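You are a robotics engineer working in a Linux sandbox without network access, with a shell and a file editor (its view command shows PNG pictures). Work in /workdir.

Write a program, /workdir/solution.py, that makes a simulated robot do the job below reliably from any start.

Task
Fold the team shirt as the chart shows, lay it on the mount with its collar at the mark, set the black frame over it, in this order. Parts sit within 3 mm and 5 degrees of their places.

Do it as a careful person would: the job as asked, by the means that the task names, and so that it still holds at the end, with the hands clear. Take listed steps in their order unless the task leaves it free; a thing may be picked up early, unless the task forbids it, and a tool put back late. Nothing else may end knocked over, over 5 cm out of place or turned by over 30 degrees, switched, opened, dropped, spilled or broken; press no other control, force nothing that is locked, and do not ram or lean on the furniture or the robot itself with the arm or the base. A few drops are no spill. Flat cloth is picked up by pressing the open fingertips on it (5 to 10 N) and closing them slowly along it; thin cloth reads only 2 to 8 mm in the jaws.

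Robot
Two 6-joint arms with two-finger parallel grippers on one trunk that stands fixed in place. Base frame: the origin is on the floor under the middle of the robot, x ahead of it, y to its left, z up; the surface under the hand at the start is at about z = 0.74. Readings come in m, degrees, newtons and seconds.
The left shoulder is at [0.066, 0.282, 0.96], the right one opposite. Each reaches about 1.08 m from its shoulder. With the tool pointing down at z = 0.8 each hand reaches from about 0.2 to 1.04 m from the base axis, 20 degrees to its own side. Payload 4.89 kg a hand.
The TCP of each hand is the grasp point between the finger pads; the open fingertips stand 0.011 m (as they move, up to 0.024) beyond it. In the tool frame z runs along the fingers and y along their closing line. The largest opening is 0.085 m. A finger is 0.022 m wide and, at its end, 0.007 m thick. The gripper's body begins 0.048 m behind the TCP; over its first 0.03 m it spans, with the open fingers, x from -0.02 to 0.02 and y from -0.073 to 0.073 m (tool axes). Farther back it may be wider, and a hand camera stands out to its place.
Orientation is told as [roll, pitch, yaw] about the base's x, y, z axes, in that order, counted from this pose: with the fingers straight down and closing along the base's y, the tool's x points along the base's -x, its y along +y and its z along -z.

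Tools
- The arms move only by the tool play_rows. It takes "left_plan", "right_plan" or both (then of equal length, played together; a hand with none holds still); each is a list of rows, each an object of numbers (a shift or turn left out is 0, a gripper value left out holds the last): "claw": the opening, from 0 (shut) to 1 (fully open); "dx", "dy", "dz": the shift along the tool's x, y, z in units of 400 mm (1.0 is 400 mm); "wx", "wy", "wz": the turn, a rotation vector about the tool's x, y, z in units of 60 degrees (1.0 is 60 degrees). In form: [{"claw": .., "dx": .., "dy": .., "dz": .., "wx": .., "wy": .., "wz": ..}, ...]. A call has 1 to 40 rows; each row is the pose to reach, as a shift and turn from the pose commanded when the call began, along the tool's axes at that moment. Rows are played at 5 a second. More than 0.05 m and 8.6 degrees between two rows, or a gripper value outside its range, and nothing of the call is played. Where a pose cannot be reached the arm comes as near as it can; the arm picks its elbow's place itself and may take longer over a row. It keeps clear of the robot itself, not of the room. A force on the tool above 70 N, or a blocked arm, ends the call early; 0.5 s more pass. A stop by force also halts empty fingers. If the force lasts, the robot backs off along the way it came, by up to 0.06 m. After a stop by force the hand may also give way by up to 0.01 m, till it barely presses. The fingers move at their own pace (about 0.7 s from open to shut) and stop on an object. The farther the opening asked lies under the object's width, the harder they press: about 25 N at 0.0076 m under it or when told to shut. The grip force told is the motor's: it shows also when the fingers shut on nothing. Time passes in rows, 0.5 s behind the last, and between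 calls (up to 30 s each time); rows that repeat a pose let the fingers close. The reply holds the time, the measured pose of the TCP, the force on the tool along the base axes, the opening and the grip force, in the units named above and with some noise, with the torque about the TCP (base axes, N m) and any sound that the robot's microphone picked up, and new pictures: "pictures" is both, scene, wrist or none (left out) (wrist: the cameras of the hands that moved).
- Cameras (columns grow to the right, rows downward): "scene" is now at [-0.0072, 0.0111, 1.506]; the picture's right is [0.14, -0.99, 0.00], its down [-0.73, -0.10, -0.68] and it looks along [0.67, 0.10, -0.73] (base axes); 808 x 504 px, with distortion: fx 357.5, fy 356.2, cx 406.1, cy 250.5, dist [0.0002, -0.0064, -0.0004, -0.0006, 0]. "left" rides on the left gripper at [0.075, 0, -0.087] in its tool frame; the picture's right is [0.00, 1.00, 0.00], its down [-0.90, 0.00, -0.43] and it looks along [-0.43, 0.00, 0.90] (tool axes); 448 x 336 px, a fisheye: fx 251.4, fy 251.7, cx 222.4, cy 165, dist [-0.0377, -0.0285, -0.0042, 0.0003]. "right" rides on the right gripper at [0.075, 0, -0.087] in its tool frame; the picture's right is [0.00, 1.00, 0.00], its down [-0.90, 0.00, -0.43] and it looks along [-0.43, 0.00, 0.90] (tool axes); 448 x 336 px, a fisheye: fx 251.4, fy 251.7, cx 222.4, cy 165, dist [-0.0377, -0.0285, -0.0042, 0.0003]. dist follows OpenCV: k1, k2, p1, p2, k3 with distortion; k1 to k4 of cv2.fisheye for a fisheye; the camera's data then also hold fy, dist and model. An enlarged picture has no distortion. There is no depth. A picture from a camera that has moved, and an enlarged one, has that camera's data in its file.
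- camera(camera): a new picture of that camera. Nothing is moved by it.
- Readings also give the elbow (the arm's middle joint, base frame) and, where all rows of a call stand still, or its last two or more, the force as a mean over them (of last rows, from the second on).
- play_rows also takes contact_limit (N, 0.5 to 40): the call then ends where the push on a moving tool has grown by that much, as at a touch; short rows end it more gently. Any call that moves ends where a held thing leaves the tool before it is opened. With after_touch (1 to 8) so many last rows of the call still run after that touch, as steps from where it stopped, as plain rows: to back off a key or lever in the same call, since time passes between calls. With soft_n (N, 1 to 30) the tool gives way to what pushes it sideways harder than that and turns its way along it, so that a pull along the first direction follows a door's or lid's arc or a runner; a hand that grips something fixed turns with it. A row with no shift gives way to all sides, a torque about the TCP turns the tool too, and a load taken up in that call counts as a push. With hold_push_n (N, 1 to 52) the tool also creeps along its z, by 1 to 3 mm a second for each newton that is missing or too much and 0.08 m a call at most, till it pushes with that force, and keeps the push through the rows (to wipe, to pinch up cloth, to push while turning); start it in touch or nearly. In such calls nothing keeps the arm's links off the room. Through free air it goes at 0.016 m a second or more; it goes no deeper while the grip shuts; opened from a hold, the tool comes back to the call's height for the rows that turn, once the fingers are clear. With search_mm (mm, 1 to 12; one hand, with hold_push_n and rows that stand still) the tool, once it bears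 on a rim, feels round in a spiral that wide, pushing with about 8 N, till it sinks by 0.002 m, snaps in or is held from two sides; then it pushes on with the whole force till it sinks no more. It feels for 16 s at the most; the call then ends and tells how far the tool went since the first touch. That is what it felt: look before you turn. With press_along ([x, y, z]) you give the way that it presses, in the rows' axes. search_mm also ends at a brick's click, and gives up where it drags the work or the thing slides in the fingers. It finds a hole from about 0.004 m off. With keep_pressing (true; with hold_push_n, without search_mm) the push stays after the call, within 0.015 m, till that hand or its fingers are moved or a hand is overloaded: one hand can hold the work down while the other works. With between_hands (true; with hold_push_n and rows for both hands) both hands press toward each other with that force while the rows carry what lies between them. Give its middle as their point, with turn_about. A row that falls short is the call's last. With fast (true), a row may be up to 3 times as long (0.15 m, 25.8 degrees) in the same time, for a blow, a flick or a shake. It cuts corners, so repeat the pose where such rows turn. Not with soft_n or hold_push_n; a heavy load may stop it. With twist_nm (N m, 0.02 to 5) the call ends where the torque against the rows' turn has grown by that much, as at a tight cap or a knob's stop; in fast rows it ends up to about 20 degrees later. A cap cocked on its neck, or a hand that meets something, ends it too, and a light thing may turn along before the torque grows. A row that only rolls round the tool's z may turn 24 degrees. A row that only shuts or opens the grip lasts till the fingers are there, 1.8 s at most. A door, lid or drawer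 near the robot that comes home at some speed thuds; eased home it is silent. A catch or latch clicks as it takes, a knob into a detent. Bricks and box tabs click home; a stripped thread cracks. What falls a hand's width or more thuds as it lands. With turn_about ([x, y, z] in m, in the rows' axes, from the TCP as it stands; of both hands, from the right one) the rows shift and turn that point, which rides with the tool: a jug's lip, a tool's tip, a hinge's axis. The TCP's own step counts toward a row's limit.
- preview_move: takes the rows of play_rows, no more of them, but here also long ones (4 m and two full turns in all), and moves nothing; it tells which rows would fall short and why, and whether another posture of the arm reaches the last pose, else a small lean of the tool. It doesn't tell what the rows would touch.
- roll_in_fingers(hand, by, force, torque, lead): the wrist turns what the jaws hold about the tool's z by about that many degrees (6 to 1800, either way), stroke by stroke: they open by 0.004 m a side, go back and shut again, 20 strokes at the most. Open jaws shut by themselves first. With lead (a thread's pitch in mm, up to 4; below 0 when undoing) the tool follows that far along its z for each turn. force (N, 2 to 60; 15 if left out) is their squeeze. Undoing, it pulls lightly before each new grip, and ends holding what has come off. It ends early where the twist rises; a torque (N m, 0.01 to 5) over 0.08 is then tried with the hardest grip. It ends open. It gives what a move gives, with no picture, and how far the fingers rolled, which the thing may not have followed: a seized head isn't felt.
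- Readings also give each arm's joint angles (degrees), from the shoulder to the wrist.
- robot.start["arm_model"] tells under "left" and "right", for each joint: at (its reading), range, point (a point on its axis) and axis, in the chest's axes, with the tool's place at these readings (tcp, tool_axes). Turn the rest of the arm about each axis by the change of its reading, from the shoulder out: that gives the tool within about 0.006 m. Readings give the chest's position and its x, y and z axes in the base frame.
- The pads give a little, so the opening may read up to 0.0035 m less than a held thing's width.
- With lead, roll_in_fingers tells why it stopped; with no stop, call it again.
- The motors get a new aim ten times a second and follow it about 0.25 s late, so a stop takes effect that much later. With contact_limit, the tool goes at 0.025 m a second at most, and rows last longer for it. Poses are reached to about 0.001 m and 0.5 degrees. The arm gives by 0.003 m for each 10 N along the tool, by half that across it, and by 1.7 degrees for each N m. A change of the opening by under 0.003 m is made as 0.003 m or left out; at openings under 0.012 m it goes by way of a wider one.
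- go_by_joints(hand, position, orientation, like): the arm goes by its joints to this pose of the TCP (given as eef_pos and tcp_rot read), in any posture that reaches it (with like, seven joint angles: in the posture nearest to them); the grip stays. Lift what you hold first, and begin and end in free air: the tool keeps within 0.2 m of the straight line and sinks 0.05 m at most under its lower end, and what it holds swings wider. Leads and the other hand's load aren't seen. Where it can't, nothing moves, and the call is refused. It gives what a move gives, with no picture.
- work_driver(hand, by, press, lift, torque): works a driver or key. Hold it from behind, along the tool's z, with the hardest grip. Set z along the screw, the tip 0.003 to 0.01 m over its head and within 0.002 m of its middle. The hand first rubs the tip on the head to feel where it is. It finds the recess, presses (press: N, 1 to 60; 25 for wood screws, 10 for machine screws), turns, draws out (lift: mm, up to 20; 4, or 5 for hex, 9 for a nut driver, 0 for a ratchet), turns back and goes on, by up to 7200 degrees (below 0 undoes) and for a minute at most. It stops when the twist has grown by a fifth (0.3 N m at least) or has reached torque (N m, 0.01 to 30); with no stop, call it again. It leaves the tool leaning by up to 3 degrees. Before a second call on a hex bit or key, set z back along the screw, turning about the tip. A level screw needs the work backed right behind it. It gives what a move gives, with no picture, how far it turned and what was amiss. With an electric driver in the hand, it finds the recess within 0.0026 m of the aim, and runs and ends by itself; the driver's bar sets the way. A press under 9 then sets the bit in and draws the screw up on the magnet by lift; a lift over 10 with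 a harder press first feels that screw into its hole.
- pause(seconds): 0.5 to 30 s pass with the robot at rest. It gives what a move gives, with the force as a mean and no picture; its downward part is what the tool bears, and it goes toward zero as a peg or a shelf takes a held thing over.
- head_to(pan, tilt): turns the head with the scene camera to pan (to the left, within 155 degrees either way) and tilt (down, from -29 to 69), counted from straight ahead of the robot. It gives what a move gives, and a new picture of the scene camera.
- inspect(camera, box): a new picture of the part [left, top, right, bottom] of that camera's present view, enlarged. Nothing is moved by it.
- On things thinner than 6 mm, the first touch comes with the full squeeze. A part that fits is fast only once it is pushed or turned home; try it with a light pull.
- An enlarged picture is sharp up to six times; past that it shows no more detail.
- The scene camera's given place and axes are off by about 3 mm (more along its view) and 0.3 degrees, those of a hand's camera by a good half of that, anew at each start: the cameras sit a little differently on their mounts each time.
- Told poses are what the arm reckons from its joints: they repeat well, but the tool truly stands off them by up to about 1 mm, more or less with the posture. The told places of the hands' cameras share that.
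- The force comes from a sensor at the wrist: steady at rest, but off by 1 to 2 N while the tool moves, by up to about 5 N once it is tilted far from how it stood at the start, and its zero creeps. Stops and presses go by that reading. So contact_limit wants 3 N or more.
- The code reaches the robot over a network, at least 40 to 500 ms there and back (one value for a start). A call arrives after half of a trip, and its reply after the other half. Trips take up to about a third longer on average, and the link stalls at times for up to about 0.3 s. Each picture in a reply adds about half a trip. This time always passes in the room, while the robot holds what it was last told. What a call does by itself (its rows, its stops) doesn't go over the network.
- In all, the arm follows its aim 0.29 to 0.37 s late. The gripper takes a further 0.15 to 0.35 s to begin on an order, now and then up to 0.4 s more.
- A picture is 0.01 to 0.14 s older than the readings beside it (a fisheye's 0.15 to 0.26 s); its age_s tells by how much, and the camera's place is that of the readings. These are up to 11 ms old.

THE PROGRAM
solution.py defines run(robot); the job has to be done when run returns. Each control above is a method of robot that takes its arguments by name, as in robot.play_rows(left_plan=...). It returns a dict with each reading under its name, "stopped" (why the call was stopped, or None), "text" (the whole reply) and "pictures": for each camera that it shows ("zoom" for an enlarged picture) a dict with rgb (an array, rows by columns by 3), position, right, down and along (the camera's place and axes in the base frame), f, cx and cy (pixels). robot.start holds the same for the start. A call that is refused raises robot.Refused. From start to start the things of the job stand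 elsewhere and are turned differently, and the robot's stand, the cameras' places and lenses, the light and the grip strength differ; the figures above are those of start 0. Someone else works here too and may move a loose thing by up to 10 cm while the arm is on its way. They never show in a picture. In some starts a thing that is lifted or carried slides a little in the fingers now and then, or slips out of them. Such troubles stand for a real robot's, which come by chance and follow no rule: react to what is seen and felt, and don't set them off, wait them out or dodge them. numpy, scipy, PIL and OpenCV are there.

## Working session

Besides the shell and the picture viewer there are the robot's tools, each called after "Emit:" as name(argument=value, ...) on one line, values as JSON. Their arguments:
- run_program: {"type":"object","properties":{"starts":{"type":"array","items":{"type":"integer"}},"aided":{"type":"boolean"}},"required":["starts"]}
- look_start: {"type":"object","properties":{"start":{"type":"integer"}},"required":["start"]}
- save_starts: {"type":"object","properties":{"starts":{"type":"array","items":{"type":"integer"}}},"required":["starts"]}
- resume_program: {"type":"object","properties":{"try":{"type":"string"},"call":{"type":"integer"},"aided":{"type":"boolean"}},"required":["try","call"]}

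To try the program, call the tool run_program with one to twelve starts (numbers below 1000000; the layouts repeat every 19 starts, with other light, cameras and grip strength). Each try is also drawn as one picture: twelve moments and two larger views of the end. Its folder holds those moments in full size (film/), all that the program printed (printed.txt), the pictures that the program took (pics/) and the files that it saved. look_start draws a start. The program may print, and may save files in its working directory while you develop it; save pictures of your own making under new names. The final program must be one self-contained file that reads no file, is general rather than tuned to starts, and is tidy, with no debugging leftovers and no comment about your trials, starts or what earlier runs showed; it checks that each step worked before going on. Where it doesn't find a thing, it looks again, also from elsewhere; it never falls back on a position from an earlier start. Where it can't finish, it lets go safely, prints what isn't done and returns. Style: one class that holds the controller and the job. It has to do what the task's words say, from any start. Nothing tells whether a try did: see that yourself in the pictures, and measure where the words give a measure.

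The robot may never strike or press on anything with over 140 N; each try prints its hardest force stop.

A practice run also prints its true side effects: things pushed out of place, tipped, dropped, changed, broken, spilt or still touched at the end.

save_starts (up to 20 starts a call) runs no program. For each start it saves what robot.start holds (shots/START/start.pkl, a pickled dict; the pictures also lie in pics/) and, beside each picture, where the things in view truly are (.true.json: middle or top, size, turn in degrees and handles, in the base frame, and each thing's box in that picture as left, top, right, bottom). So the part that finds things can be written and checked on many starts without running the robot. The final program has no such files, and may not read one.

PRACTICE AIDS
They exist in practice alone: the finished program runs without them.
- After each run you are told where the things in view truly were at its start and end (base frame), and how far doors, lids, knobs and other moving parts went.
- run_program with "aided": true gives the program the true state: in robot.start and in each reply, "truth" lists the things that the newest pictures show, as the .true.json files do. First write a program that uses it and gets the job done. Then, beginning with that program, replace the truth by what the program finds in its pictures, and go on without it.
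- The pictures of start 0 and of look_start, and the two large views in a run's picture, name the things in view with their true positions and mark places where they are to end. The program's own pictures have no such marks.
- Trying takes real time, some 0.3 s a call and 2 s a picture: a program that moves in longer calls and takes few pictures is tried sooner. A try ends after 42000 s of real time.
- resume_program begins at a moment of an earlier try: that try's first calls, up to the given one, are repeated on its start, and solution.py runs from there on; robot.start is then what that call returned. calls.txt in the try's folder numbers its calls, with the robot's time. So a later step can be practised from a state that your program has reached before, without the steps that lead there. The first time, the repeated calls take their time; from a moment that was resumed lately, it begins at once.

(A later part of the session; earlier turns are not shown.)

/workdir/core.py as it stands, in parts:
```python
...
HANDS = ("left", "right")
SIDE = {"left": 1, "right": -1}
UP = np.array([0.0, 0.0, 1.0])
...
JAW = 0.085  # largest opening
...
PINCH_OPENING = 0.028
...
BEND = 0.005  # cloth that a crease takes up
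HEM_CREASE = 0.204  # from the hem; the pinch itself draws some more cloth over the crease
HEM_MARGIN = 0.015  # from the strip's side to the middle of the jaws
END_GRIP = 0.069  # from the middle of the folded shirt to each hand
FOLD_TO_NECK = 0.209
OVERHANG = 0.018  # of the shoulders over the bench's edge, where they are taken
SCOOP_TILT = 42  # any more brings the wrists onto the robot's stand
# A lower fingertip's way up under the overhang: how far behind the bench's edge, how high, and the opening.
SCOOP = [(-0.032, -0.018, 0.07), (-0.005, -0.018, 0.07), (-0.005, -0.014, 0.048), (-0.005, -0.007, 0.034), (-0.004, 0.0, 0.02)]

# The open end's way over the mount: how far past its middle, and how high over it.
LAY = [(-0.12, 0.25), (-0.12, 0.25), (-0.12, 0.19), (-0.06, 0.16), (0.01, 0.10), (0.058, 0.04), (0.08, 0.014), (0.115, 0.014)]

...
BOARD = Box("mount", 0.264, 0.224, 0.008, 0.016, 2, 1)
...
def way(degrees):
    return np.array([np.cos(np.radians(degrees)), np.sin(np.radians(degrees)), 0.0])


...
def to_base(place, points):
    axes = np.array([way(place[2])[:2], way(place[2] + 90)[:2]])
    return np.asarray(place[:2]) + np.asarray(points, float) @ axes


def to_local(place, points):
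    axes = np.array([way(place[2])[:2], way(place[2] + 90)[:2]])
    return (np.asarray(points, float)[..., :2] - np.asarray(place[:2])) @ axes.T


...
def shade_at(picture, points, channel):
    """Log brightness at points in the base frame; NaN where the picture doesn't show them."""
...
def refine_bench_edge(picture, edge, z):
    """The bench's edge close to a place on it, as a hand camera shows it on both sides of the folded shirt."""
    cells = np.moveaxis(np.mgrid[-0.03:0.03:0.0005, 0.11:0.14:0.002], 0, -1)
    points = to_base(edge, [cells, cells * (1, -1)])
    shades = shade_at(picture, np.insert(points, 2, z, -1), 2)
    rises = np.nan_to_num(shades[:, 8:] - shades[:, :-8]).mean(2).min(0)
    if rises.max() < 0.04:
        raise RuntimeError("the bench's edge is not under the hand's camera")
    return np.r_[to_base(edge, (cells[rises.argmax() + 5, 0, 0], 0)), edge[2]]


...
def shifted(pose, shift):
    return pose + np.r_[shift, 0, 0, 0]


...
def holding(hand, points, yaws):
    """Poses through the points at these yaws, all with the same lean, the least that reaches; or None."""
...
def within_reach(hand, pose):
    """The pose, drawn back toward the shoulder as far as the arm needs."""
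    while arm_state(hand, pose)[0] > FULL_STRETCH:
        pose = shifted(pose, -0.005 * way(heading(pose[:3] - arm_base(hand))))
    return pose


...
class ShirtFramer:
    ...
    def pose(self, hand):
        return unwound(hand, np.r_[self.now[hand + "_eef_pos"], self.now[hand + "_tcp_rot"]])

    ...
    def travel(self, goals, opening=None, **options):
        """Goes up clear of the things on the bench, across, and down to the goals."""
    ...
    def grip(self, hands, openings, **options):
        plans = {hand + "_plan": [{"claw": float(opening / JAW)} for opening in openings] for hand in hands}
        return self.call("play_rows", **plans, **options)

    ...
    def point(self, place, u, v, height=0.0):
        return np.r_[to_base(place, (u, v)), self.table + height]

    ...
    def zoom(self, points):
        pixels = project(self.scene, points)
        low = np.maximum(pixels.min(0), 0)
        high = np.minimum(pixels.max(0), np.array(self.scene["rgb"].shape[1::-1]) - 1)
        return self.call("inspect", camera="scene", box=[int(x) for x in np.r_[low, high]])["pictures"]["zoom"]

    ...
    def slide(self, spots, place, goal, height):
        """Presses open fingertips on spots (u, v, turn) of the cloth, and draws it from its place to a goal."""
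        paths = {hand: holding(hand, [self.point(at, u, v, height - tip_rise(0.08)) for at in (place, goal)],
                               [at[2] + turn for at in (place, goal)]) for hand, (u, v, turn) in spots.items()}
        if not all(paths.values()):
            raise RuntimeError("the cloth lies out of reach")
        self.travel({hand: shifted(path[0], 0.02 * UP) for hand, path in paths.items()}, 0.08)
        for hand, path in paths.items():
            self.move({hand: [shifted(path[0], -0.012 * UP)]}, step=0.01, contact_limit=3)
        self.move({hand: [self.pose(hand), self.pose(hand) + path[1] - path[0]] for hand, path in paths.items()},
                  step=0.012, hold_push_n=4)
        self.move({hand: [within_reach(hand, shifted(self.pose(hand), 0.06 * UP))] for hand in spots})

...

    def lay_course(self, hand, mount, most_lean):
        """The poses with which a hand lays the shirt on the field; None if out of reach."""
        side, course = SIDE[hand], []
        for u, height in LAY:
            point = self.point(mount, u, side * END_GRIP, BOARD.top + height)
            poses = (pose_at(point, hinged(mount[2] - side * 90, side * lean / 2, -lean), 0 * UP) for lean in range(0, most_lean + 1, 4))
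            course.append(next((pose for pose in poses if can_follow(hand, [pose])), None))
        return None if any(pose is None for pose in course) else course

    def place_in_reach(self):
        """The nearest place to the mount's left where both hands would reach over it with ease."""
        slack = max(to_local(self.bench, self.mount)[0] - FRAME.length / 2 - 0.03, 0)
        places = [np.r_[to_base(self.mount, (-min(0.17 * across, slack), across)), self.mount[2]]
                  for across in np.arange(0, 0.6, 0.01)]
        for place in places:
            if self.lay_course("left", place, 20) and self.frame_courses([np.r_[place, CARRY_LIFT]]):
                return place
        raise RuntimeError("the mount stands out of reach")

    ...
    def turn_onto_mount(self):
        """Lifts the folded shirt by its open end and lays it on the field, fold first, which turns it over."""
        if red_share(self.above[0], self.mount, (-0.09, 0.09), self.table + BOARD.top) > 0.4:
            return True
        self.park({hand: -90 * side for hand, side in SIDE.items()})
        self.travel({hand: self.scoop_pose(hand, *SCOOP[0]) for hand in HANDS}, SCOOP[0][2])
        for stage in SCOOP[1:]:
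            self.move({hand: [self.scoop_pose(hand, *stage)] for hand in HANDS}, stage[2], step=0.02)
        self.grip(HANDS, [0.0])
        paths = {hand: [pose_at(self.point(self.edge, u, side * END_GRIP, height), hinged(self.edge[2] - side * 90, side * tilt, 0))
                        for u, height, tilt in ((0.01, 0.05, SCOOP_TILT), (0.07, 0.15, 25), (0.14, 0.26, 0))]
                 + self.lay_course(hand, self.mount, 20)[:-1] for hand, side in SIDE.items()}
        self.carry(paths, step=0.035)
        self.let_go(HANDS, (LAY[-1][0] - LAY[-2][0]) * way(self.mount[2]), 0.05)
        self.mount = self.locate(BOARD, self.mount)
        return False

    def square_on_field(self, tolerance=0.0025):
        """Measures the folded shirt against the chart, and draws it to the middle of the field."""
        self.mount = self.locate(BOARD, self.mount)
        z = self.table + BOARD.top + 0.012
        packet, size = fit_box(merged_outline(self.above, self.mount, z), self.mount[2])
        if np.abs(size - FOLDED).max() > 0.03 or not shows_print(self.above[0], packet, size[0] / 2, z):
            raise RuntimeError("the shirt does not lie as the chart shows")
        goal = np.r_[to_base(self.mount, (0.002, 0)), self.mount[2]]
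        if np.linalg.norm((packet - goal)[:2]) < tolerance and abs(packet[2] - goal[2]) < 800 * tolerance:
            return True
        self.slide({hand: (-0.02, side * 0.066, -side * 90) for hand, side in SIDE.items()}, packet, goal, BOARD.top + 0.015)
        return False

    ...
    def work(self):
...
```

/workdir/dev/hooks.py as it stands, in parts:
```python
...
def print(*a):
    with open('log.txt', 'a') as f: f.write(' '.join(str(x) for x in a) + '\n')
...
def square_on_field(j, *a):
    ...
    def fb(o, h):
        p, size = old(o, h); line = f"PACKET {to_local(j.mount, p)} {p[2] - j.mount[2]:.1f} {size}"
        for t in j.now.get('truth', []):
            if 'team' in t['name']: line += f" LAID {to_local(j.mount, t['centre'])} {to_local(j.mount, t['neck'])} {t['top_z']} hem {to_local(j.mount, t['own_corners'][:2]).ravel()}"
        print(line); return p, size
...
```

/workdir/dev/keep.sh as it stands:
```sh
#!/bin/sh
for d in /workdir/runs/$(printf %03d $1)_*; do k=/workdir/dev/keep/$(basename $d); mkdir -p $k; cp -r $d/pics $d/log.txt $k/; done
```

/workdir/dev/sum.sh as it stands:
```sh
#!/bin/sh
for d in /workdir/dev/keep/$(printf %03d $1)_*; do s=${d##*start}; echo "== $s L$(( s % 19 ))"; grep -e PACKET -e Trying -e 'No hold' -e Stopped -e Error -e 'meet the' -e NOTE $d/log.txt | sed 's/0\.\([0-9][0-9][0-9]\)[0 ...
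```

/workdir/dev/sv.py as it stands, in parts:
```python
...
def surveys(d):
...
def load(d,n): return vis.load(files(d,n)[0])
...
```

```bash
cd /workdir && cat > dev/t_edge2.py <<'E'
import sys,glob,re,pickle,os; sys.path[:0]=['/workdir','/workdir/dev']
from core import *
from sv import *
L=pickle.load(open('dev/lay.pkl','rb'))
if not os.path.exists('/tmp/edge.pkl'):
    C=[]
    for d in sorted(glob.glob('dev/keep/01[4-9]_*')):
        st=int(d.split('start')[1]); b=L[st%19][0]
        for pics,f in surveys(d).get('packet',[]):
            if to_local(b,f)[0]>.25: continue
            try: C.append((st,np.r_[to_base(b,(0,to_local(b,f)[1])),b[2]],[load(d,n) for n in pics]))
            except Exception as e: print(d,e)
    pickle.dump(C,open('/tmp/edge.pkl','wb'))
C=pickle.load(open('/tmp/edge.pkl','rb'))
def prof(picture,edge,z=.74):
    cells = np.moveaxis(np.mgrid[-0.03:0.03:0.0005, 0.11:0.14:0.002], 0, -1)
    points = np.insert(to_base(edge, [cells, cells * (1, -1)]),2,z,-1)
    return cells,shade_at(picture,points,2),shade_at(picture,points,0)
def rise(s): return np.nan_to_num(s[:, 8:] - s[:, :-8]).mean(2)
M={'min':lambda b,r: rise(b).min(0),'mean':lambda b,r: rise(b).mean(0),'tanh':lambda b,r: np.tanh(rise(b)/.3).mean(0),'hue':lambda b,r: rise(b-r).mean(0),'huemin':lambda b,r: rise(b-r).min(0),
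   'mix':lambda b,r: rise(b-.7*r).mean(0),'mixmin':lambda b,r: rise(b-.7*r).min(0)}
print(len(C))
for k,m in M.items():
    E=[];P=[]
    for st,e,pics in C:
        if any(p.get('model')!='fisheye' for p in pics): continue
        x=[]
        for p in pics:
            c,b,r=prof(p,e); s=m(b,r); x.append(c[s.argmax()+5,0,0]); P.append(s.max())
        E.append((np.mean(x)*1000,st))
    e=np.array([x for x,_ in E]); md=np.median(e)
    print(k,'med %.1f sd %.1f'%(md,e.std()),'weak',np.sort(P)[:5].round(2),'out',sorted({(round(x-md),st) for x,st in E if abs(x-md)>3.2}))
E
python3 dev/t_edge2.py
```

```text
131
min med -2.7 sd 2.4 weak [0.02 0.03 0.03 0.03 0.03] out [(-7, 346), (-6, 317), (-5, 697), (-4, 285), (-4, 293), (-4, 456), (-4, 471), (-4, 699), (-4, 736), (-3, 471), (-3, 697), (-3, 699), (-3, 736), (3, 435), (4, 305), (4, 435), (4, 704), (5, 273), (5, 457), (5, 704), (6, 457)]
mean med -3.2 sd 2.2 weak [0.32 0.33 0.33 0.33 0.33] out [(-5, 346), (-4, 317), (-4, 456), (-4, 471), (-4, 697), (-4, 736), (-3, 471), (-3, 697), (-3, 736), (3, 252), (3, 457), (4, 273), (4, 435)]
tanh med -2.7 sd 2.2 weak [0.46 0.47 0.49 0.5  0.5 ] out [(-6, 346), (-5, 317), (-4, 346), (-4, 456), (-4, 471), (-4, 697), (-4, 699), (-4, 736), (-3, 285), (-3, 317), (-3, 456), (-3, 471), (-3, 697), (-3, 699), (-3, 736), (4, 252), (4, 273), (4, 435), (4, 457), (5, 273)]
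hue med -3.2 sd 2.3 weak [0.1  0.1  0.11 0.14 0.14] out [(-6, 346), (-5, 317), (-5, 346), (-4, 317), (-4, 337), (-4, 456), (-4, 471), (-4, 697), (-4, 736), (-3, 464), (3, 273), (3, 435), (3, 449), (4, 273), (4, 435)]
huemin med -3.0 sd 2.2 weak [0.03 0.03 0.03 0.04 0.04] out [(-5, 346), (-4, 337), (-4, 736), (-3, 337), (-3, 346), (-3, 456), (3, 273), (3, 435), (4, 252), (4, 273), (5, 457)]
mix med -3.2 sd 2.3 weak [0.2  0.2  0.2  0.2  0.21] out [(-5, 346), (-4, 317), (-4, 456), (-4, 471), (-4, 697), (-4, 736), (-3, 471), (3, 252), (3, 435), (3, 449), (4, 273), (4, 435)]
mixmin med -2.7 sd 2.3 weak [0.04 0.04 0.05 0.05 0.05] out [(-6, 346), (-4, 456), (-4, 471), (-4, 699), (-4, 736), (-3, 346), (-3, 456), (-3, 471), (-3, 697), (3, 435), (3, 704), (4, 273), (5, 252), (5, 457)]
```

```bash
cd /workdir && python3 - <<'E'
s=open('core.py').read()
def rep(a,b):
    global s
    assert s.count(a)==1,a
    s=s.replace(a,b)
rep('''HEM_CREASE = 0.204  # from the hem; the pinch itself draws some more cloth over the crease''','''HEM_CREASE = 0.192  # from the hem; the pinch and the turning over both draw more cloth over the crease''')
rep('''FOLD_TO_NECK = 0.209
OVERHANG = 0.018 ''','''FOLD_TO_NECK = 0.219
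OVERHANG = 0.03 ''')
rep('''SCOOP = [(-0.032, -0.018, 0.07), (-0.005, -0.018, 0.07), (-0.005, -0.014, 0.048), (-0.005, -0.007, 0.034), (-0.004, 0.0, 0.02)]''',
'''SCOOP = [(-0.055, -0.036, JAW), (-0.014, -0.036, JAW), (-0.026, -0.014, JAW), (-0.018, 0.006, 0.06),
         (-0.005, -0.003, 0.04), (-0.004, 0.0, 0.02)]''')
rep('''LAY = [(-0.12, 0.25), (-0.12, 0.25), (-0.12, 0.19), (-0.06, 0.16), (0.01, 0.10), (0.058, 0.04), (0.08, 0.014), (0.115, 0.014)]''',
'''LAY = [(-0.11, 0.24), (-0.11, 0.24), (-0.11, 0.18), (-0.06, 0.15), (0.0, 0.095), (0.038, 0.045), (0.054, 0.021), (0.105, 0.012)]''')
rep('''    rises = np.nan_to_num(shades[:, 8:] - shades[:, :-8]).mean(2).min(0)
    if rises.max() < 0.04:''','''    rises = np.nan_to_num(shades[:, 8:] - shades[:, :-8]).mean((0, 2))
    if rises.max() < 0.1:''')
rep('''        self.move({hand: [self.pose(hand), self.pose(hand) + path[1] - path[0]] for hand, path in paths.items()},
                  step=0.012, hold_push_n=4)''','''        gain = 1 + CLOTH_GIVE / max(np.linalg.norm((path[1] - path[0])[:2]) for path in paths.values())
        self.move({hand: [self.pose(hand), self.pose(hand) + gain * (path[1] - path[0])] for hand, path in paths.items()},
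                  step=0.012, hold_push_n=4)''')
rep('''HEM_CREASE = 0.192''','''CLOTH_GIVE = 0.0015  # by which drawn cloth springs back
HEM_CREASE = 0.192''')
rep('''    def lay_course(self, hand, mount, most_lean):''','''    def lay_course(self, hand, mount):''')
rep('''for lean in range(0, most_lean + 1, 4))''','''for lean in range(0, 21, 4))''')
rep('''            if self.lay_course("left", place, 20) and self''','''            if place[1] > -0.25 and self.lay_course("left", place) and self''')
rep('''                 + self.lay_course(hand, self.mount, 20)[:-1] for hand, side in SIDE.items()}
        self.carry(paths, step=0.035)
        self.let_go(HANDS, (LAY[-1][0] - LAY[-2][0]) * way(self.mount[2]), 0.05)
''','''                 + self.lay_course(hand, self.mount) for hand, side in SIDE.items()}
        self.carry({hand: path[:-1] for hand, path in paths.items()}, step=0.035)
        self.grip(HANDS, [0.05])
        self.move({hand: path[-1:] for hand, path in paths.items()}, step=0.02)
''')
rep('''        goal = np.r_[to_base(self.mount, (0.002, 0)), self.mount[2]]
        if np.linalg.norm((packet - goal)[:2]) < tolerance and abs(packet[2] - goal[2]) < 800 * tolerance:
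            return True
        self.slide({hand: (-0.02, side * 0.066, -side * 90) for hand, side in SIDE.items()}, packet, goal, BOARD.top + 0.015)''',
'''        if np.linalg.norm((packet - self.mount)[:2]) < tolerance and abs(packet[2] - self.mount[2]) < 800 * tolerance:
            return True
        self.slide({hand: (-0.02, side * 0.066, -side * 90) for hand, side in SIDE.items()}, packet, self.mount, BOARD.top + 0.015)''')
rep('''        self.move({hand: path[-1:] for hand, path in paths.items()}, step=0.02)
''','''        self.move({hand: [path[-1], within_reach(hand, shifted(path[-1], 0.04 * UP))] for hand, path in paths.items()}, step=0.02)
''')
open('core.py','w').write(s)
h=open('dev/hooks.py').read()
h=h.replace("""hem {to_local(j.mount, t['own_corners'][:2]).ravel()}\"""","""hem {to_local(j.mount, t['own_corners'][:2])[:, 0]}\"""")
open('dev/hooks.py','w').write(h)
E
grep -A12 -m1 '"team' shots/0/pics/*scene.true.json | tr -d ' \n' | cut -c1-100; python3 - <<'E'
import json,glob
t=json.load(open(glob.glob('/workdir/shots/0/pics/*scene.true.json')[0]))
t=t if isinstance(t,list) else t.get('things',t)
print([x for x in t if 'team' in x['name']])
E
cat > dev/x10.py <<'E'
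def dev(robot):
    global OVERHANG
    OVERHANG = (.026, .034)[VAR // 2 % 2]
    print('NOTE overhang', OVERHANG, 'long hem sweep', VAR % 2)
    J = ShirtFramer
    _carry, _move, _let, _sq = J.carry, J.move, J.let_go, J.square_on_field
    def move(j, paths, opening=None, **o):
        if o.get('step') == .02 and opening in (.06, .02): o['pictures'] = 'wrist'
        return _move(j, paths, opening, **o)
    def snap(j):
        c = (j.pose('left') + j.pose('right'))[:3] / 2
        j.zoom([c + (0, .16, .05), c + (0, -.16, .05), np.r_[c[0] - .12, c[1], .74], np.r_[c[0] + .1, c[1], .74]])
    def carry(j, paths, **o):
        if o.get('step') != .035: return _carry(j, paths, **o)
        for a, b in ((0, 5), (5, 99)):
            _carry(j, {h: p[a:b] for h, p in paths.items()}, **o); snap(j)
    def let_go(j, hands, sweep=0 * UP, opening=PINCH_OPENING):
        import sys
        if VAR % 2 and sys._getframe(1).f_code.co_name == 'fold_hem': sweep = sweep * 2.4 - .009 * UP
        _let(j, hands, sweep, opening)
    def square(j, *a):
        r = _sq(j, *a)
        if r and not a and not hasattr(j, 'pressed'):
            j.pressed = 1; print('NOTE press')
            P = {h: holding(h, [j.point(j.mount, -.088, s * .055, BOARD.top + .035)], [j.mount[2] - s * 90])[0] for h, s in SIDE.items()}
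            j.travel(P, .012); j.grip(HANDS, [.012] * 12, hold_push_n=8)
            j.move({h: [shifted(P[h], .04 * UP)] for h in HANDS})
            return _sq(j, .004)
        return r
    J.carry, J.move, J.let_go, J.square_on_field = carry, move, let_go, square
    J(robot).work()
E
./mk x10; python3 dev/fake.py 2>&1 | cut -c1-260
```

```text
[{'name': 'red team shirt', 'centre': [0.732, 0.012, 0.742], 'corners': [[0.847, -0.24, 0.743], [0.845, 0.265, 0.743], [0.499, 0.178, 0.742], [0.5, -0.155, 0.742]], 'top_z': 0.748, 'own_corners': [[0.499, 0.178, 0.742], [0.5, -0.155, 0.742], [0.847, -0.24, 0.743], [0.845, 0.265, 0.743]], 'lies_open': 1.0, 'neck': [0.934, 0.013, 0.742], 'box': [362, 196, 527, 317]}]
0 ; 455.0 ; [0,0] [-8,0] [0,-4] [0,0] slide0.01 push[-0.03  0.18] ("Stopped because it still doesn't look right. Not done: turn the shirt over onto the mount; square it on the field; set the frame over it; leave the mount in its place.",)
1 ; 459.3 ; [0,0] [-24,0] [0,-4] [0,0] slide0.08 push[-0.04  0.27] ("Stopped because it still doesn't look right. Not done: turn the shirt over onto the mount; square it on the field; set the frame over it; leave the mount in its place.",)
2 ; 458.7 ; [0,0] [-20,0] [0,-4] [0,0] slide0.09 push[-0.04  0.26] ("Stopped because it still doesn't look right. Not done: turn the shirt over onto the mount; square it on the field; set the frame over it; leave the mount in its place.",)
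3 ; 453.8 ; [0,0] [0,0] [0,0] [0,0] slide0.00 push[-0.03  0.18] ("Stopped because it still doesn't look right. Not done: turn the shirt over onto the mount; square it on the field; set the frame over it; leave the mount in its place.",)
4 ; 460.5 ; [0,0] [0,0] [0,-28] [0,0] slide0.00 push[-0.01  0.09] ("Stopped because it still doesn't look right. Not done: turn the shirt over onto the mount; square it on the field; set the frame over it; leave the mount in its place.",)
5 ; 459.1 ; [0,0] [-4,0] [0,-20] [0,0] slide0.00 push[-0.02  0.12] ("Stopped because it still doesn't look right. Not done: turn the shirt over onto the mount; square it on the field; set the frame over it; leave the mount in its place.",)
6 ; 453.2 ; [0,0] [0,0] [0,-8] [0,0] slide0.00 push[-0.02  0.16] ("Stopped because it still doesn't look right. Not done: turn the shirt over onto the mount; square it on the field; set the frame over it; leave the mount in its place.",)
7 ; 459.7 ; [0,0] [0,0] [0,-20] [0,0] slide-0.00 push[-0.01  0.09] ("Stopped because it still doesn't look right. Not done: turn the shirt over onto the mount; square it on the field; set the frame over it; leave the mount in its place.",)
8 ; 463.1 ; [0,0] [0,0] [0,-32] [0,0] slide-0.00 push[-0.01  0.07] ("Stopped because it still doesn't look right. Not done: turn the shirt over onto the mount; square it on the field; set the frame over it; leave the mount in its place.",)
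9 ; 456.5 ; [0,0] [-12,0] [0,-8] [0,0] slide0.01 push[-0.03  0.17] ("Stopped because it still doesn't look right. Not done: turn the shirt over onto the mount; square it on the field; set the frame over it; leave the mount in its place.",)
10 ; 458.5 ; [0,0] [0,0] [0,-16] [0,0] slide-0.00 push[-0.02  0.12] ("Stopped because it still doesn't look right. Not done: turn the shirt over onto the mount; square it on the field; set the frame over it; leave the mount in its place.",)
11 ; 517.7 ; drag [-8,0] [0,-20] [0,-4] slide0.14 [0,0] slide0.14 push[-0.04  0.38] ("Stopped because it still doesn't look right. Not done: turn the shirt over onto the mount; square it on the field; set the frame over it; leave the mount in its place.",)
12 ; 457.0 ; [0,0] [-16,0] [0,-16] [0,0] slide0.04 push[-0.03  0.2 ] ("Stopped because it still doesn't look right. Not done: turn the shirt over onto the mount; square it on the field; set the frame over it; leave the mount in its place.",)
13 ; 455.0 ; [0,0] [-8,0] [0,0] [0,0] slide0.12 push[-0.03  0.3 ] ("Stopped because it still doesn't look right. Not done: turn the shirt over onto the mount; square it on the field; set the frame over it; leave the mount in its place.",)
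14 ; 455.9 ; [0,0] [-4,0] [0,-20] [0,0] slide0.00 push[-0.02  0.14] ("Stopped because it still doesn't look right. Not done: turn the shirt over onto the mount; square it on the field; set the frame over it; leave the mount in its place.",)
15 ; 484.5 ; [0,0] [-4,0] [0,-32] slide-0.13 [0,0] slide-0.06 push[-0.02  0.11] ("Stopped because it still doesn't look right. Not done: turn the shirt over onto the mount; square it on the field; set the frame over it; leave the mount in its place.",)
16 ; 456.5 ; [0,0] [-12,0] [0,-4] [0,0] slide0.04 push[-0.03  0.21] ("Stopped because it still doesn't look right. Not done: turn the shirt over onto the mount; square it on the field; set the frame over it; leave the mount in its place.",)
17 ; 457.1 ; [0,0] [-12,0] [0,-8] [0,0] slide0.01 push[-0.03  0.2 ] ("Stopped because it still doesn't look right. Not done: turn the shirt over onto the mount; square it on the field; set the frame over it; leave the mount in its place.",)
18 ; 458.5 ; [0,0] [-20,0] [0,-8] [0,0] slide0.10 push[-0.04  0.27] ("Stopped because it still doesn't look right. Not done: turn the shirt over onto the mount; square it on the field; set the frame over it; leave the mount in its place.",)
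```

```bash
cd /workdir && python3 - <<'E'
s=open('core.py').read()
a='''        gain = 1 + CLOTH_GIVE / max(np.linalg.norm((path[1] - path[0])[:2]) for path in paths.values())
'''
b='''        gain = 1 + CLOTH_GIVE / max(CLOTH_GIVE, *(np.linalg.norm((end - start)[:2]) for start, end in paths.values()))
'''
assert a in s; open('core.py','w').write(s.replace(a,b))
f=open('dev/fake.py').read()
f=f.replace("    fw=0\n","    fw=0\n    def grip(j,h,o,**k):\n        if o==[.05]: j.stage+=1; j.log.append('lay'+str([int(j.pose(h)[4]) for h in S.HANDS]))\n        return super().grip(h,o,**k)\n")
open('dev/fake.py','w').write(f)
E
./mk x10; python3 dev/fake.py 0 8 11 12 13 15 2>&1 | cut -c1-230; cp core.py dev/core_020.py
```

```text
0 ; 419.9 ; [0,0] [-8,0] [0,-4] [0,0] slide0.01 push[-0.03  0.18] lay[0,0] drag carry[0,0] drag
8 ; 423.8 ; [0,0] [0,0] [0,-32] [0,0] slide-0.00 push[-0.01  0.07] lay[0,0] drag carry[0,0] drag
11 ; 484.0 ; drag [-8,0] [0,-20] [0,-4] slide0.14 [0,0] slide0.14 push[-0.04  0.38] lay[-8,0] drag carry[0,0] drag
12 ; 423.9 ; [0,0] [-16,0] [0,-16] [0,0] slide0.04 push[-0.03  0.2 ] lay[-8,0] drag carry[0,0] drag
13 ; 423.5 ; [0,0] [-8,0] [0,0] [0,0] slide0.12 push[-0.03  0.3 ] lay[0,0] drag carry[0,0] drag
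15 ; 450.4 ; [0,0] [-4,0] [0,-32] slide-0.13 [0,0] slide-0.06 push[-0.02  0.11] lay[-11,0] drag carry[0,0] drag
```

Emit:
run_program(starts=[752,745,754,772,760,768,794,780,787,809,801,812], aided=true)

```text
start 752: the program ran to its end; ended at 811 s after 313 calls; force stops 0; side effects: none; picture: runs/020_start752/film.png
truly, at the start (base frame, m): red team shirt middle [0.834, -0.197, 0.742], its own corners (two of the hem, then the upper outer ends) [[0.61, -0.02, 0.742], [0.595, -0.353, 0.742], [0.937, -0.455, 0.743], [0.96, 0.05, 0.743]], the middle of its top edge [1.037, -0.207, 0.742], 100% lying open; black box frame middle [0.825, 0.264, 0.78], turned 164.0 degrees; shirt mount middle [0.737, -0.62, 0.748], turned -96.0 degrees
truly, at the end (base frame, m): red team shirt middle [0.729, -0.564, 0.76], its own corners (two of the hem, then the upper outer ends) [[0.829, -0.555, 0.758], [0.814, -0.559, 0.749], [0.737, -0.506, 0.779], [0.74, -0.595, 0.753]], the middle of its top edge [0.828, -0.542, 0.744], 19% lying open; black box frame middle [0.736, -0.619, 0.788], turned -96.0 degrees
truly, parts that move: white mailer left inner wall turns from 90 (shut) to 0 (open) degrees: -0 at the start, -0 to -0 on the way, -0 at the end; white mailer left wall top turns from 90 (shut) to 0 (open) degrees: -0 at the start, -0 to -0 on the way, -0 at the end; white mailer left outer wall turns from 90 (shut) to 0 (open) degrees: 0 at the start, 0 to 0 on the way, 0 at the end; white mailer left back ear turns from 90 (shut) to 0 (open) degrees: 0 at the start, 0 to 0 on the way, 0 at the end; white mailer left front ear turns from 90 (shut) to 0 (open) degrees: 0 at the start, 0 to 0 on the way, 0 at the end

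start 745: the program ran to its end; ended at 686 s after 251 calls; force stops 0; side effects: none; picture: runs/020_start745/film.png
truly, at the start (base frame, m): red team shirt middle [0.753, 0.114, 0.742], its own corners (two of the hem, then the upper outer ends) [[0.497, 0.239, 0.742], [0.553, -0.089, 0.742], [0.909, -0.116, 0.743], [0.824, 0.382, 0.743]], the middle of its top edge [0.953, 0.148, 0.742], 100% lying open; black box frame middle [0.629, 0.537, 0.78], turned -80.0 degrees; shirt mount middle [0.749, -0.32, 0.748], turned -83.0 degrees
truly, at the end (base frame, m): red team shirt middle [0.733, -0.32, 0.77], its own corners (two of the hem, then the upper outer ends) [[0.826, -0.282, 0.766], [0.824, -0.339, 0.764], [0.731, -0.244, 0.769], [0.746, -0.364, 0.778]], the middle of its top edge [0.842, -0.311, 0.759], 25% lying open; black box frame middle [0.748, -0.32, 0.788], turned -83.0 degrees
truly, parts that move: white mailer left inner wall turns from 90 (shut) to 0 (open) degrees: -0 at the start, -0 to -0 on the way, -0 at the end; white mailer left wall top turns from 90 (shut) to 0 (open) degrees: -0 at the start, -0 to -0 on the way, -0 at the end; white mailer left outer wall turns from 90 (shut) to 0 (open) degrees: 0 at the start, 0 to 0 on the way, 0 at the end; white mailer left back ear turns from 90 (shut) to 0 (open) degrees: 0 at the start, 0 to 0 on the way, 0 at the end; white mailer left front ear turns from 90 (shut) to 0 (open) degrees: 0 at the start, 0 to 0 on the way, 0 at the end; white mailer left lid wing turns from 90 (shut) to 0 (open) degrees: 0 at the start, 0 to 0 on the way, 0 at the end

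start 754: the program ran to its end; ended at 765 s after 266 calls; force stops 0; side effects: none; picture: runs/020_start754/film.png
truly, at the start (base frame, m): red team shirt middle [0.692, -0.099, 0.742], its own corners (two of the hem, then the upper outer ends) [[0.446, 0.047, 0.742], [0.475, -0.285, 0.742], [0.828, -0.341, 0.743], [0.784, 0.162, 0.743]], the middle of its top edge [0.894, -0.082, 0.742], 100% lying open; black box frame middle [0.656, 0.374, 0.78], turned 154.0 degrees; shirt mount middle [0.652, -0.531, 0.748], turned -88.0 degrees
truly, at the end (base frame, m): red team shirt middle [0.64, -0.498, 0.766], its own corners (two of the hem, then the upper outer ends) [[0.739, -0.47, 0.765], [0.739, -0.517, 0.763], [0.642, -0.423, 0.773], [0.645, -0.536, 0.771]], the middle of its top edge [0.741, -0.5, 0.762], 24% lying open; black box frame middle [0.649, -0.532, 0.788], turned -88.0 degrees; brass clip middle [0.647, 0.699, 0.763], turned -88.0 degrees; shirt mount middle [0.641, -0.399, 0.748], turned -86.0 degrees
truly, parts that move: white mailer left inner wall turns from 90 (shut) to 0 (open) degrees: -0 at the start, -0 to -0 on the way, -0 at the end; white mailer left back ear turns from 90 (shut) to 0 (open) degrees: 0 at the start, 0 to 0 on the way, 0 at the end; white mailer left lid wing turns from 90 (shut) to 0 (open) degrees: 0 at the start, 0 to 0 on the way, 0 at the end

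start 772: the program ran to its end; ended at 788 s after 276 calls; force stops 0; side effects: none; picture: runs/020_start772/film.png
truly, at the start (base frame, m): red team shirt middle [0.823, -0.032, 0.742], its own corners (two of the hem, then the upper outer ends) [[0.573, 0.108, 0.742], [0.611, -0.223, 0.742], [0.965, -0.269, 0.743], [0.908, 0.232, 0.743]], the middle of its top edge [1.024, -0.009, 0.742], 100% lying open; black box frame middle [0.821, 0.475, 0.78], turned -50.0 degrees; shirt mount middle [0.808, -0.428, 0.748], turned -87.0 degrees
truly, at the end (base frame, m): red team shirt middle [0.787, -0.403, 0.767], its own corners (two of the hem, then the upper outer ends) [[0.885, -0.36, 0.771], [0.881, -0.434, 0.763], [0.802, -0.332, 0.767], [0.794, -0.434, 0.773]], the middle of its top edge [0.897, -0.397, 0.758], 25% lying open; black box frame middle [0.806, -0.431, 0.79], turned 94.0 degrees
truly, parts that move: white mailer left inner wall turns from 90 (shut) to 0 (open) degrees: -0 at the start, -0 to -0 on the way, -0 at the end; white mailer left wall top turns from 90 (shut) to 0 (open) degrees: -0 at the start, -0 to -0 on the way, -0 at the end; white mailer left outer wall turns from 90 (shut) to 0 (open) degrees: 0 at the start, 0 to 0 on the way, 0 at the end; white mailer left back ear turns from 90 (shut) to 0 (open) degrees: 0 at the start, 0 to 0 on the way, 0 at the end; white mailer left front ear turns from 90 (shut) to 0 (open) degrees: 0 at the start, 0 to 0 on the way, 0 at the end; white mailer left lid wing turns from 90 (shut) to 0 (open) degrees: 0 at the start, 0 to 0 on the way, 0 at the end

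start 760: the program ran to its end; ended at 710 s after 269 calls; force stops 0; side effects: none; picture: runs/020_start760/film.png
truly, at the start (base frame, m): red team shirt middle [0.732, 0.012, 0.742], its own corners (two of the hem, then the upper outer ends) [[0.499, 0.178, 0.742], [0.5, -0.155, 0.742], [0.847, -0.24, 0.743], [0.845, 0.265, 0.743]], the middle of its top edge [0.934, 0.013, 0.742], 100% lying open; black box frame middle [0.742, 0.494, 0.78], turned -162.0 degrees; shirt mount middle [0.656, -0.415, 0.748], turned -93.0 degrees
truly, at the end (base frame, m): red team shirt middle [0.643, -0.381, 0.769], its own corners (two of the hem, then the upper outer ends) [[0.748, -0.368, 0.767], [0.75, -0.402, 0.768], [0.662, -0.306, 0.776], [0.649, -0.406, 0.773]], the middle of its top edge [0.744, -0.389, 0.765], 24% lying open; black box frame middle [0.654, -0.414, 0.791], turned -93.0 degrees
truly, parts that move: white mailer left inner wall turns from 90 (shut) to 0 (open) degrees: -0 at the start, -0 to -0 on the way, -0 at the end; white mailer left outer wall turns from 90 (shut) to 0 (open) degrees: 0 at the start, 0 to 0 on the way, 0 at the end; white mailer left back ear turns from 90 (shut) to 0 (open) degrees: 0 at the start, 0 to 0 on the way, 0 at the end; white mailer left lid wing turns from 90 (shut) to 0 (open) degrees: 0 at the start, 0 to 0 on the way, 0 at the end

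start 768: the program ran to its end; ended at 638 s after 251 calls; force stops 0; side effects: none; picture: runs/020_start768/film.png
truly, at the start (base frame, m): red team shirt middle [0.752, 0.13, 0.742], its own corners (two of the hem, then the upper outer ends) [[0.499, 0.26, 0.742], [0.548, -0.069, 0.742], [0.903, -0.103, 0.743], [0.828, 0.396, 0.743]], the middle of its top edge [0.953, 0.16, 0.742], 100% lying open; black box frame middle [0.721, 0.566, 0.78], turned 95.0 degrees; shirt mount middle [0.74, -0.304, 0.748], turned -84.0 degrees
truly, at the end (base frame, m): red team shirt middle [0.725, -0.303, 0.77], its own corners (two of the hem, then the upper outer ends) [[0.823, -0.268, 0.765], [0.817, -0.345, 0.761], [0.726, -0.232, 0.765], [0.747, -0.324, 0.771]], the middle of its top edge [0.832, -0.303, 0.758], 24% lying open; black box frame middle [0.74, -0.305, 0.788], turned 96.0 degrees
truly, parts that move: white mailer left inner wall turns from 90 (shut) to 0 (open) degrees: -0 at the start, -0 to -0 on the way, -0 at the end; white mailer left wall top turns from 90 (shut) to 0 (open) degrees: -0 at the start, -0 to -0 on the way, -0 at the end; white mailer left outer wall turns from 90 (shut) to 0 (open) degrees: 0 at the start, 0 to 0 on the way, 0 at the end; white mailer left back ear turns from 90 (shut) to 0 (open) degrees: 0 at the start, 0 to 0 on the way, 0 at the end; white mailer left front ear turns from 90 (shut) to 0 (open) degrees: 0 at the start, 0 to 0 on the way, 0 at the end; white mailer left lid wing turns from 90 (shut) to 0 (open) degrees: 0 at the start, 0 to 0 on the way, 0 at the end

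start 794: the program ran to its end; ended at 681 s after 264 calls; force stops 0; side effects: none; picture: runs/020_start794/film.png
truly, at the start (base frame, m): red team shirt middle [0.83, 0.134, 0.742], its own corners (two of the hem, then the upper outer ends) [[0.573, 0.259, 0.742], [0.63, -0.07, 0.742], [0.986, -0.096, 0.743], [0.9, 0.402, 0.743]], the middle of its top edge [1.03, 0.168, 0.742], 100% lying open; black box frame middle [0.694, 0.605, 0.78], turned -160.0 degrees; shirt mount middle [0.826, -0.3, 0.748], turned -83.0 degrees
truly, at the end (base frame, m): red team shirt middle [0.813, -0.302, 0.768], its own corners (two of the hem, then the upper outer ends) [[0.919, -0.256, 0.768], [0.93, -0.328, 0.77], [0.814, -0.242, 0.766], [0.821, -0.33, 0.773]], the middle of its top edge [0.916, -0.28, 0.763], 26% lying open; black box frame middle [0.825, -0.302, 0.788], turned -83.0 degrees
truly, parts that move: white mailer left inner wall turns from 90 (shut) to 0 (open) degrees: -0 at the start, -0 to -0 on the way, -0 at the end; white mailer left wall top turns from 90 (shut) to 0 (open) degrees: -0 at the start, -0 to -0 on the way, -0 at the end; white mailer left outer wall turns from 90 (shut) to 0 (open) degrees: 0 at the start, 0 to 0 on the way, 0 at the end; white mailer left back ear turns from 90 (shut) to 0 (open) degrees: 0 at the start, 0 to 0 on the way, 0 at the end; white mailer left front ear turns from 90 (shut) to 0 (open) degrees: 0 at the start, 0 to 0 on the way, 0 at the end; white mailer left lid wing turns from 90 (shut) to 0 (open) degrees: 0 at the start, 0 to 0 on the way, 0 at the end

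start 780: the program ran to its end; ended at 795 s after 296 calls; force stops 0; side effects: none; picture: runs/020_start780/film.png
truly, at the start (base frame, m): red team shirt middle [0.781, -0.073, 0.742], its own corners (two of the hem, then the upper outer ends) [[0.557, 0.103, 0.742], [0.542, -0.23, 0.742], [0.885, -0.33, 0.743], [0.906, 0.174, 0.743]], the middle of its top edge [0.984, -0.082, 0.742], 100% lying open; black box frame middle [0.775, 0.411, 0.78], turned -169.0 degrees; shirt mount middle [0.686, -0.497, 0.748], turned -95.0 degrees
truly, at the end (base frame, m): red team shirt middle [0.673, -0.466, 0.764], its own corners (two of the hem, then the upper outer ends) [[0.761, -0.439, 0.764], [0.769, -0.504, 0.754], [0.701, -0.396, 0.777], [0.675, -0.485, 0.769]], the middle of its top edge [0.777, -0.491, 0.755], 24% lying open; black box frame middle [0.682, -0.499, 0.791], turned -99.0 degrees
truly, parts that move: white mailer left inner wall turns from 90 (shut) to 0 (open) degrees: -0 at the start, -0 to -0 on the way, -0 at the end; white mailer left wall top turns from 90 (shut) to 0 (open) degrees: -0 at the start, -0 to -0 on the way, -0 at the end; white mailer left outer wall turns from 90 (shut) to 0 (open) degrees: 0 at the start, 0 to 0 on the way, 0 at the end; white mailer left back ear turns from 90 (shut) to 0 (open) degrees: 0 at the start, 0 to 0 on the way, 0 at the end; white mailer left front ear turns from 90 (shut) to 0 (open) degrees: 0 at the start, 0 to 0 on the way, 0 at the end; white mailer left lid wing turns from 90 (shut) to 0 (open) degrees: 0 at the start, 0 to 0 on the way, 0 at the end

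start 787: the program ran to its end; ended at 707 s after 251 calls; force stops 0; side effects: none; picture: runs/020_start787/film.png
truly, at the start (base frame, m): red team shirt middle [0.752, 0.13, 0.742], its own corners (two of the hem, then the upper outer ends) [[0.499, 0.26, 0.742], [0.548, -0.069, 0.742], [0.903, -0.103, 0.743], [0.828, 0.396, 0.743]], the middle of its top edge [0.953, 0.16, 0.742], 100% lying open; black box frame middle [0.721, 0.566, 0.78], turned 95.0 degrees; shirt mount middle [0.74, -0.304, 0.748], turned -84.0 degrees
truly, at the end (base frame, m): red team shirt middle [0.727, -0.305, 0.768], its own corners (two of the hem, then the upper outer ends) [[0.827, -0.28, 0.765], [0.841, -0.329, 0.766], [0.728, -0.243, 0.767], [0.731, -0.369, 0.777]], the middle of its top edge [0.827, -0.289, 0.767], 25% lying open; black box frame middle [0.74, -0.305, 0.788], turned 95.0 degrees
truly, parts that move: white mailer left inner wall turns from 90 (shut) to 0 (open) degrees: -0 at the start, -0 to -0 on the way, -0 at the end; white mailer left wall top turns from 90 (shut) to 0 (open) degrees: -0 at the start, -0 to -0 on the way, -0 at the end; white mailer left outer wall turns from 90 (shut) to 0 (open) degrees: 0 at the start, 0 to 0 on the way, 0 at the end; white mailer left back ear turns from 90 (shut) to 0 (open) degrees: 0 at the start, 0 to 0 on the way, 0 at the end; white mailer left front ear turns from 90 (shut) to 0 (open) degrees: 0 at the start, 0 to 0 on the way, 0 at the end; white mailer left lid wing turns from 90 (shut) to 0 (open) degrees: 0 at the start, 0 to 0 on the way, 0 at the end

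start 809: the program ran to its end; ended at 824 s after 302 calls; force stops 0; side effects: none; picture: runs/020_start809/film.png
truly, at the start (base frame, m): red team shirt middle [0.834, -0.197, 0.742], its own corners (two of the hem, then the upper outer ends) [[0.61, -0.02, 0.742], [0.595, -0.353, 0.742], [0.937, -0.455, 0.743], [0.96, 0.05, 0.743]], the middle of its top edge [1.037, -0.207, 0.742], 100% lying open; black box frame middle [0.825, 0.264, 0.78], turned 164.0 degrees; shirt mount middle [0.737, -0.62, 0.748], turned -96.0 degrees
truly, at the end (base frame, m): red team shirt middle [0.725, -0.586, 0.765], its own corners (two of the hem, then the upper outer ends) [[0.825, -0.569, 0.766], [0.821, -0.622, 0.759], [0.741, -0.513, 0.764], [0.725, -0.613, 0.774]], the middle of its top edge [0.837, -0.599, 0.76], 24% lying open; black box frame middle [0.736, -0.618, 0.788], turned -95.0 degrees
truly, parts that move: white mailer left inner wall turns from 90 (shut) to 0 (open) degrees: -0 at the start, -0 to -0 on the way, -0 at the end; white mailer left wall top turns from 90 (shut) to 0 (open) degrees: -0 at the start, -0 to -0 on the way, -0 at the end; white mailer left outer wall turns from 90 (shut) to 0 (open) degrees: 0 at the start, 0 to 0 on the way, 0 at the end; white mailer left back ear turns from 90 (shut) to 0 (open) degrees: 0 at the start, 0 to 0 on the way, 0 at the end; white mailer left front ear turns from 90 (shut) to 0 (open) degrees: 0 at the start, 0 to 0 on the way, 0 at the end

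start 801: the program ran to its end; ended at 766 s after 266 calls; force stops 0; side effects: none; picture: runs/020_start801/film.png
truly, at the start (base frame, m): red team shirt middle [0.712, 0.017, 0.742], its own corners (two of the hem, then the upper outer ends) [[0.481, 0.186, 0.742], [0.478, -0.147, 0.742], [0.824, -0.236, 0.743], [0.829, 0.268, 0.743]], the middle of its top edge [0.914, 0.015, 0.742], 100% lying open; black box frame middle [0.698, 0.44, 0.78], turned 83.0 degrees; shirt mount middle [0.631, -0.409, 0.748], turned -94.0 degrees
truly, at the end (base frame, m): red team shirt middle [0.617, -0.386, 0.77], its own corners (two of the hem, then the upper outer ends) [[0.724, -0.373, 0.768], [0.718, -0.414, 0.766], [0.629, -0.315, 0.767], [0.615, -0.408, 0.78]], the middle of its top edge [0.716, -0.393, 0.762], 24% lying open; black box frame middle [0.628, -0.41, 0.792], turned 87.0 degrees; shirt mount middle [0.628, -0.387, 0.748], turned -93.0 degrees
truly, parts that move: white mailer left inner wall turns from 90 (shut) to 0 (open) degrees: -0 at the start, -0 to -0 on the way, -0 at the end; white mailer left wall top turns from 90 (shut) to 0 (open) degrees: -0 at the start, -0 to -0 on the way, -0 at the end; white mailer left outer wall turns from 90 (shut) to 0 (open) degrees: 0 at the start, 0 to 0 on the way, 0 at the end; white mailer left back ear turns from 90 (shut) to 0 (open) degrees: 0 at the start, 0 to 0 on the way, 0 at the end; white mailer left front ear turns from 90 (shut) to 0 (open) degrees: 0 at the start, 0 to 0 on the way, 0 at the end; white mailer left lid wing turns from 90 (shut) to 0 (open) degrees: 0 at the start, 0 to 0 on the way, 0 at the end

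start 812: the program ran to its end; ended at 657 s after 251 calls; force stops 0; side effects: none; picture: runs/020_start812/film.png
truly, at the start (base frame, m): red team shirt middle [0.776, 0.06, 0.742], its own corners (two of the hem, then the upper outer ends) [[0.52, 0.187, 0.742], [0.574, -0.141, 0.742], [0.93, -0.17, 0.743], [0.848, 0.328, 0.743]], the middle of its top edge [0.976, 0.093, 0.742], 100% lying open; black box frame middle [0.722, 0.523, 0.78], turned 163.0 degrees; shirt mount middle [0.769, -0.373, 0.748], turned -84.0 degrees
truly, at the end (base frame, m): red team shirt middle [0.749, -0.374, 0.769], its own corners (two of the hem, then the upper outer ends) [[0.842, -0.342, 0.771], [0.838, -0.388, 0.771], [0.76, -0.29, 0.773], [0.754, -0.417, 0.771]], the middle of its top edge [0.855, -0.376, 0.764], 23% lying open; black box frame middle [0.765, -0.371, 0.788], turned -82.0 degrees
truly, parts that move: white mailer left inner wall turns from 90 (shut) to 0 (open) degrees: -0 at the start, -0 to -0 on the way, -0 at the end; white mailer left wall top turns from 90 (shut) to 0 (open) degrees: -0 at the start, -0 to -0 on the way, -0 at the end; white mailer left outer wall turns from 90 (shut) to 0 (open) degrees: 0 at the start, 0 to 0 on the way, 0 at the end; white mailer left back ear turns from 90 (shut) to 0 (open) degrees: 0 at the start, 0 to 0 on the way, 0 at the end; white mailer left front ear turns from 90 (shut) to 0 (open) degrees: 0 at the start, 0 to 0 on the way, 0 at the end; white mailer left lid wing turns from 90 (shut) to 0 (open) degrees: 0 at the start, 0 to 0 on the way, 0 at the end
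```

```bash
cd /workdir && dev/keep.sh 20; dev/sum.sh 20 | sed 's/PACKET //; s/NOTE //' | awk '/^==/{print; n=0; next} /Trying|Stopped|hold/{print; next} /press/{print last; p=1; next} {n++; if(n<=2||p) print; p=0; last=$0}' | cut -c1-120; python3 dev/sv.py 020 6 packet,laid:0,laid
```

```text
== 745 L4
overhang 0.034 long hem sweep 1
[-.001 .003] -3.1 [.210 0.179 ] LAID [-.014 .004] [ .093 -.006] 0.799 hem [.082 .069]
[-.001 0.001 ] -0.4 [0.213 .177] LAID [-.013 -.000] [ .096 -.004] 0.792 hem [.083 .073]
[-.001 0.001 ] -0.5 [.213 .177] LAID [-.013 .000] [ .096 -0.004 ] 0.793 hem [.083 .073]
== 752 L11
overhang 0.034 long hem sweep 1
[ .019 -0.001 ] 0.7 [.213 .180] LAID [ .005 -.002] [ .105 -.006] 0.798 hem [0.109 .091]
[-.000 .000] -0.3 [.214 .179] LAID [-.013 -0.001 ] [ .087 -.007] 0.79 hem [.091 .072]
[-.001 0. ] -0.2 [.215 .179] LAID [-.013 -.001] [ .087 -.008] 0.789 hem [.091 .072]
Stopped because it still doesn't look right. Not done: leave the mount in its place.
== 754 L13
overhang 0.034 long hem sweep 1
[.002 .002] -0.7 [.205 .176] LAID [-.008 .002] [ .091 -.006] 0.796 hem [.090 .088]
[-.000 .000] -0.5 [.207 .176] LAID [-0.011 .000] [ .089 -.008] 0.792 hem [.088 .086]
[-.001 -.000] -0.4 [.208 .177] LAID [-.011 .000] [ .088 -.008] 0.792 hem [.088 .086]
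Stopped because it still doesn't look right. Not done: leave the mount in its place.
== 760 L0
overhang 0.026 long hem sweep 0
[-.002 .001] -1.4 [.209 .177] LAID [-.013 .001] [ .087 -.006] 0.795 hem [.091 .093]
[-.001 .000] 0.0 [.209 0.176 ] LAID [-0.011 -.000] [ .090 -.005] 0.791 hem [.093 .096]
[-.002 .000] -0.1 [.212 .175] LAID [-0.012 -.000] [ .088 -.005] 0.791 hem [.092 .095]
Stopped because it still doesn't look right. Not done: leave the mount in its place.
== 768 L8
overhang 0.026 long hem sweep 0
[-.002 .002] -3.9 [.214 .186] LAID [-.015 0.005 ] [ .089 -.012] 0.798 hem [.085 .065]
[-.000 .001] -0.3 [.216 .184] LAID [-.013 .002] [ .093 -.007] 0.793 hem [.085 .071]
[-.002 .001] 0.0 [.217 0.185 ] LAID [-.014 .002] [ .092 -0.008 ] 0.793 hem [.085 .072]
== 772 L12
overhang 0.026 long hem sweep 0
[ 0.005 -.001] -1.4 [.217 .186] LAID [-.010 -.001] [ .097 -.002] 0.799 hem [.088 .078]
[-.000 .001] -0.8 [.218 .184] LAID [-.014 -0.001 ] [.093 .000] 0.79 hem [.084 .076]
[-0.001 .001] -0.8 [.219 .184] LAID [-.014 -0.001 ] [.093 .000] 0.789 hem [.084 .076]
Stopped because it still doesn't look right. Not done: leave the mount in its place.
== 780 L1
overhang 0.026 long hem sweep 1
[-.000 -.003] 3.3 [.207 .187] LAID [-.012 -.003] [ .090 -.010] 0.8 hem [.064 .087]
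[-.002 -.000] 0.4 [.209 .186] LAID [-.012 .001] [ .092 -.011] 0.794 hem [.067 0.087 ]
[-.003 -.000] 0.5 [.209 .186] LAID [-.013 .001] [ .091 -.011] 0.795 hem [0.067 .086]
Stopped because it still doesn't look right. Not done: leave the mount in its place.
== 787 L8
overhang 0.026 long hem sweep 1
[ .010 -0.001 ] 0.6 [.208 .180] LAID [-.000 -.001] [.099 .006] 0.794 hem [.099 .109]
[-.000 .000] -0.3 [.209 .181] LAID [-.011 .000] [.089 0.007 ] 0.789 hem [.090 .100]
[-.001 .000] -0.4 [.211 .180] LAID [-.011 .000] [.088 .007] 0.789 hem [.090 .099]
== 794 L15
overhang 0.026 long hem sweep 1
[.007 0.004 ] -1.8 [.213 .186] LAID [-.003 .003] [.099 0.009 ] 0.791 hem [.107 .106]
[.000 .000] -0.1 [.212 .187] LAID [-.009 -.000] [.094 .008] 0.79 hem [.100 .102]
[-.000 .000] -0.0 [.214 .186] LAID [-.010 -.000] [.094 .008] 0.79 hem [.100 .102]
== 801 L3
overhang 0.034 long hem sweep 0
[.003 .000] 0.8 [.202 .176] LAID [-.007 .000] [.092 .001] 0.798 hem [0.098 .093]
[-.000 .000] -0.2 [.203 .174] LAID [-0.011 .000] [ .089 -.000] 0.792 hem [.094 .091]
[-.000 .000] -0.3 [.204 .174] LAID [-0.011 .001] [.088 .000] 0.793 hem [0.095 .091]
Stopped because it still doesn't look right. Not done: leave the mount in its place.
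== 809 L11
overhang 0.034 long hem sweep 0
[ .010 -.000] -3.9 [.218 .181] LAID [-.003 -.000] [ .107 -.011] 0.792 hem [.094 .093]
[-.000 -.000] -0.4 [.216 .181] LAID [-.012 -.000] [ .097 -.003] 0.789 hem [0.083 .085]
[-.001 -.000] -0.3 [.217 0.181 ] LAID [-.012 -.000] [ .097 -.003] 0.789 hem [.082 0.086 ]
Stopped because it still doesn't look right. Not done: leave the mount in its place.
== 812 L14
overhang 0.034 long hem sweep 0
[ 0.004 -.002] -0.8 [.214 .176] LAID [-.011 -0.004 ] [ .092 -.020] 0.8 hem [.083 .072]
[-.000 -.000] -0.4 [.215 .174] LAID [-.014 -.001] [ .089 -.017] 0.791 hem [.080 0.07 ]
[-.000 -.000] -0.4 [.215 .174] LAID [-.015 -.001] [ .089 -.017] 0.791 hem [.080 0.07 ]
```

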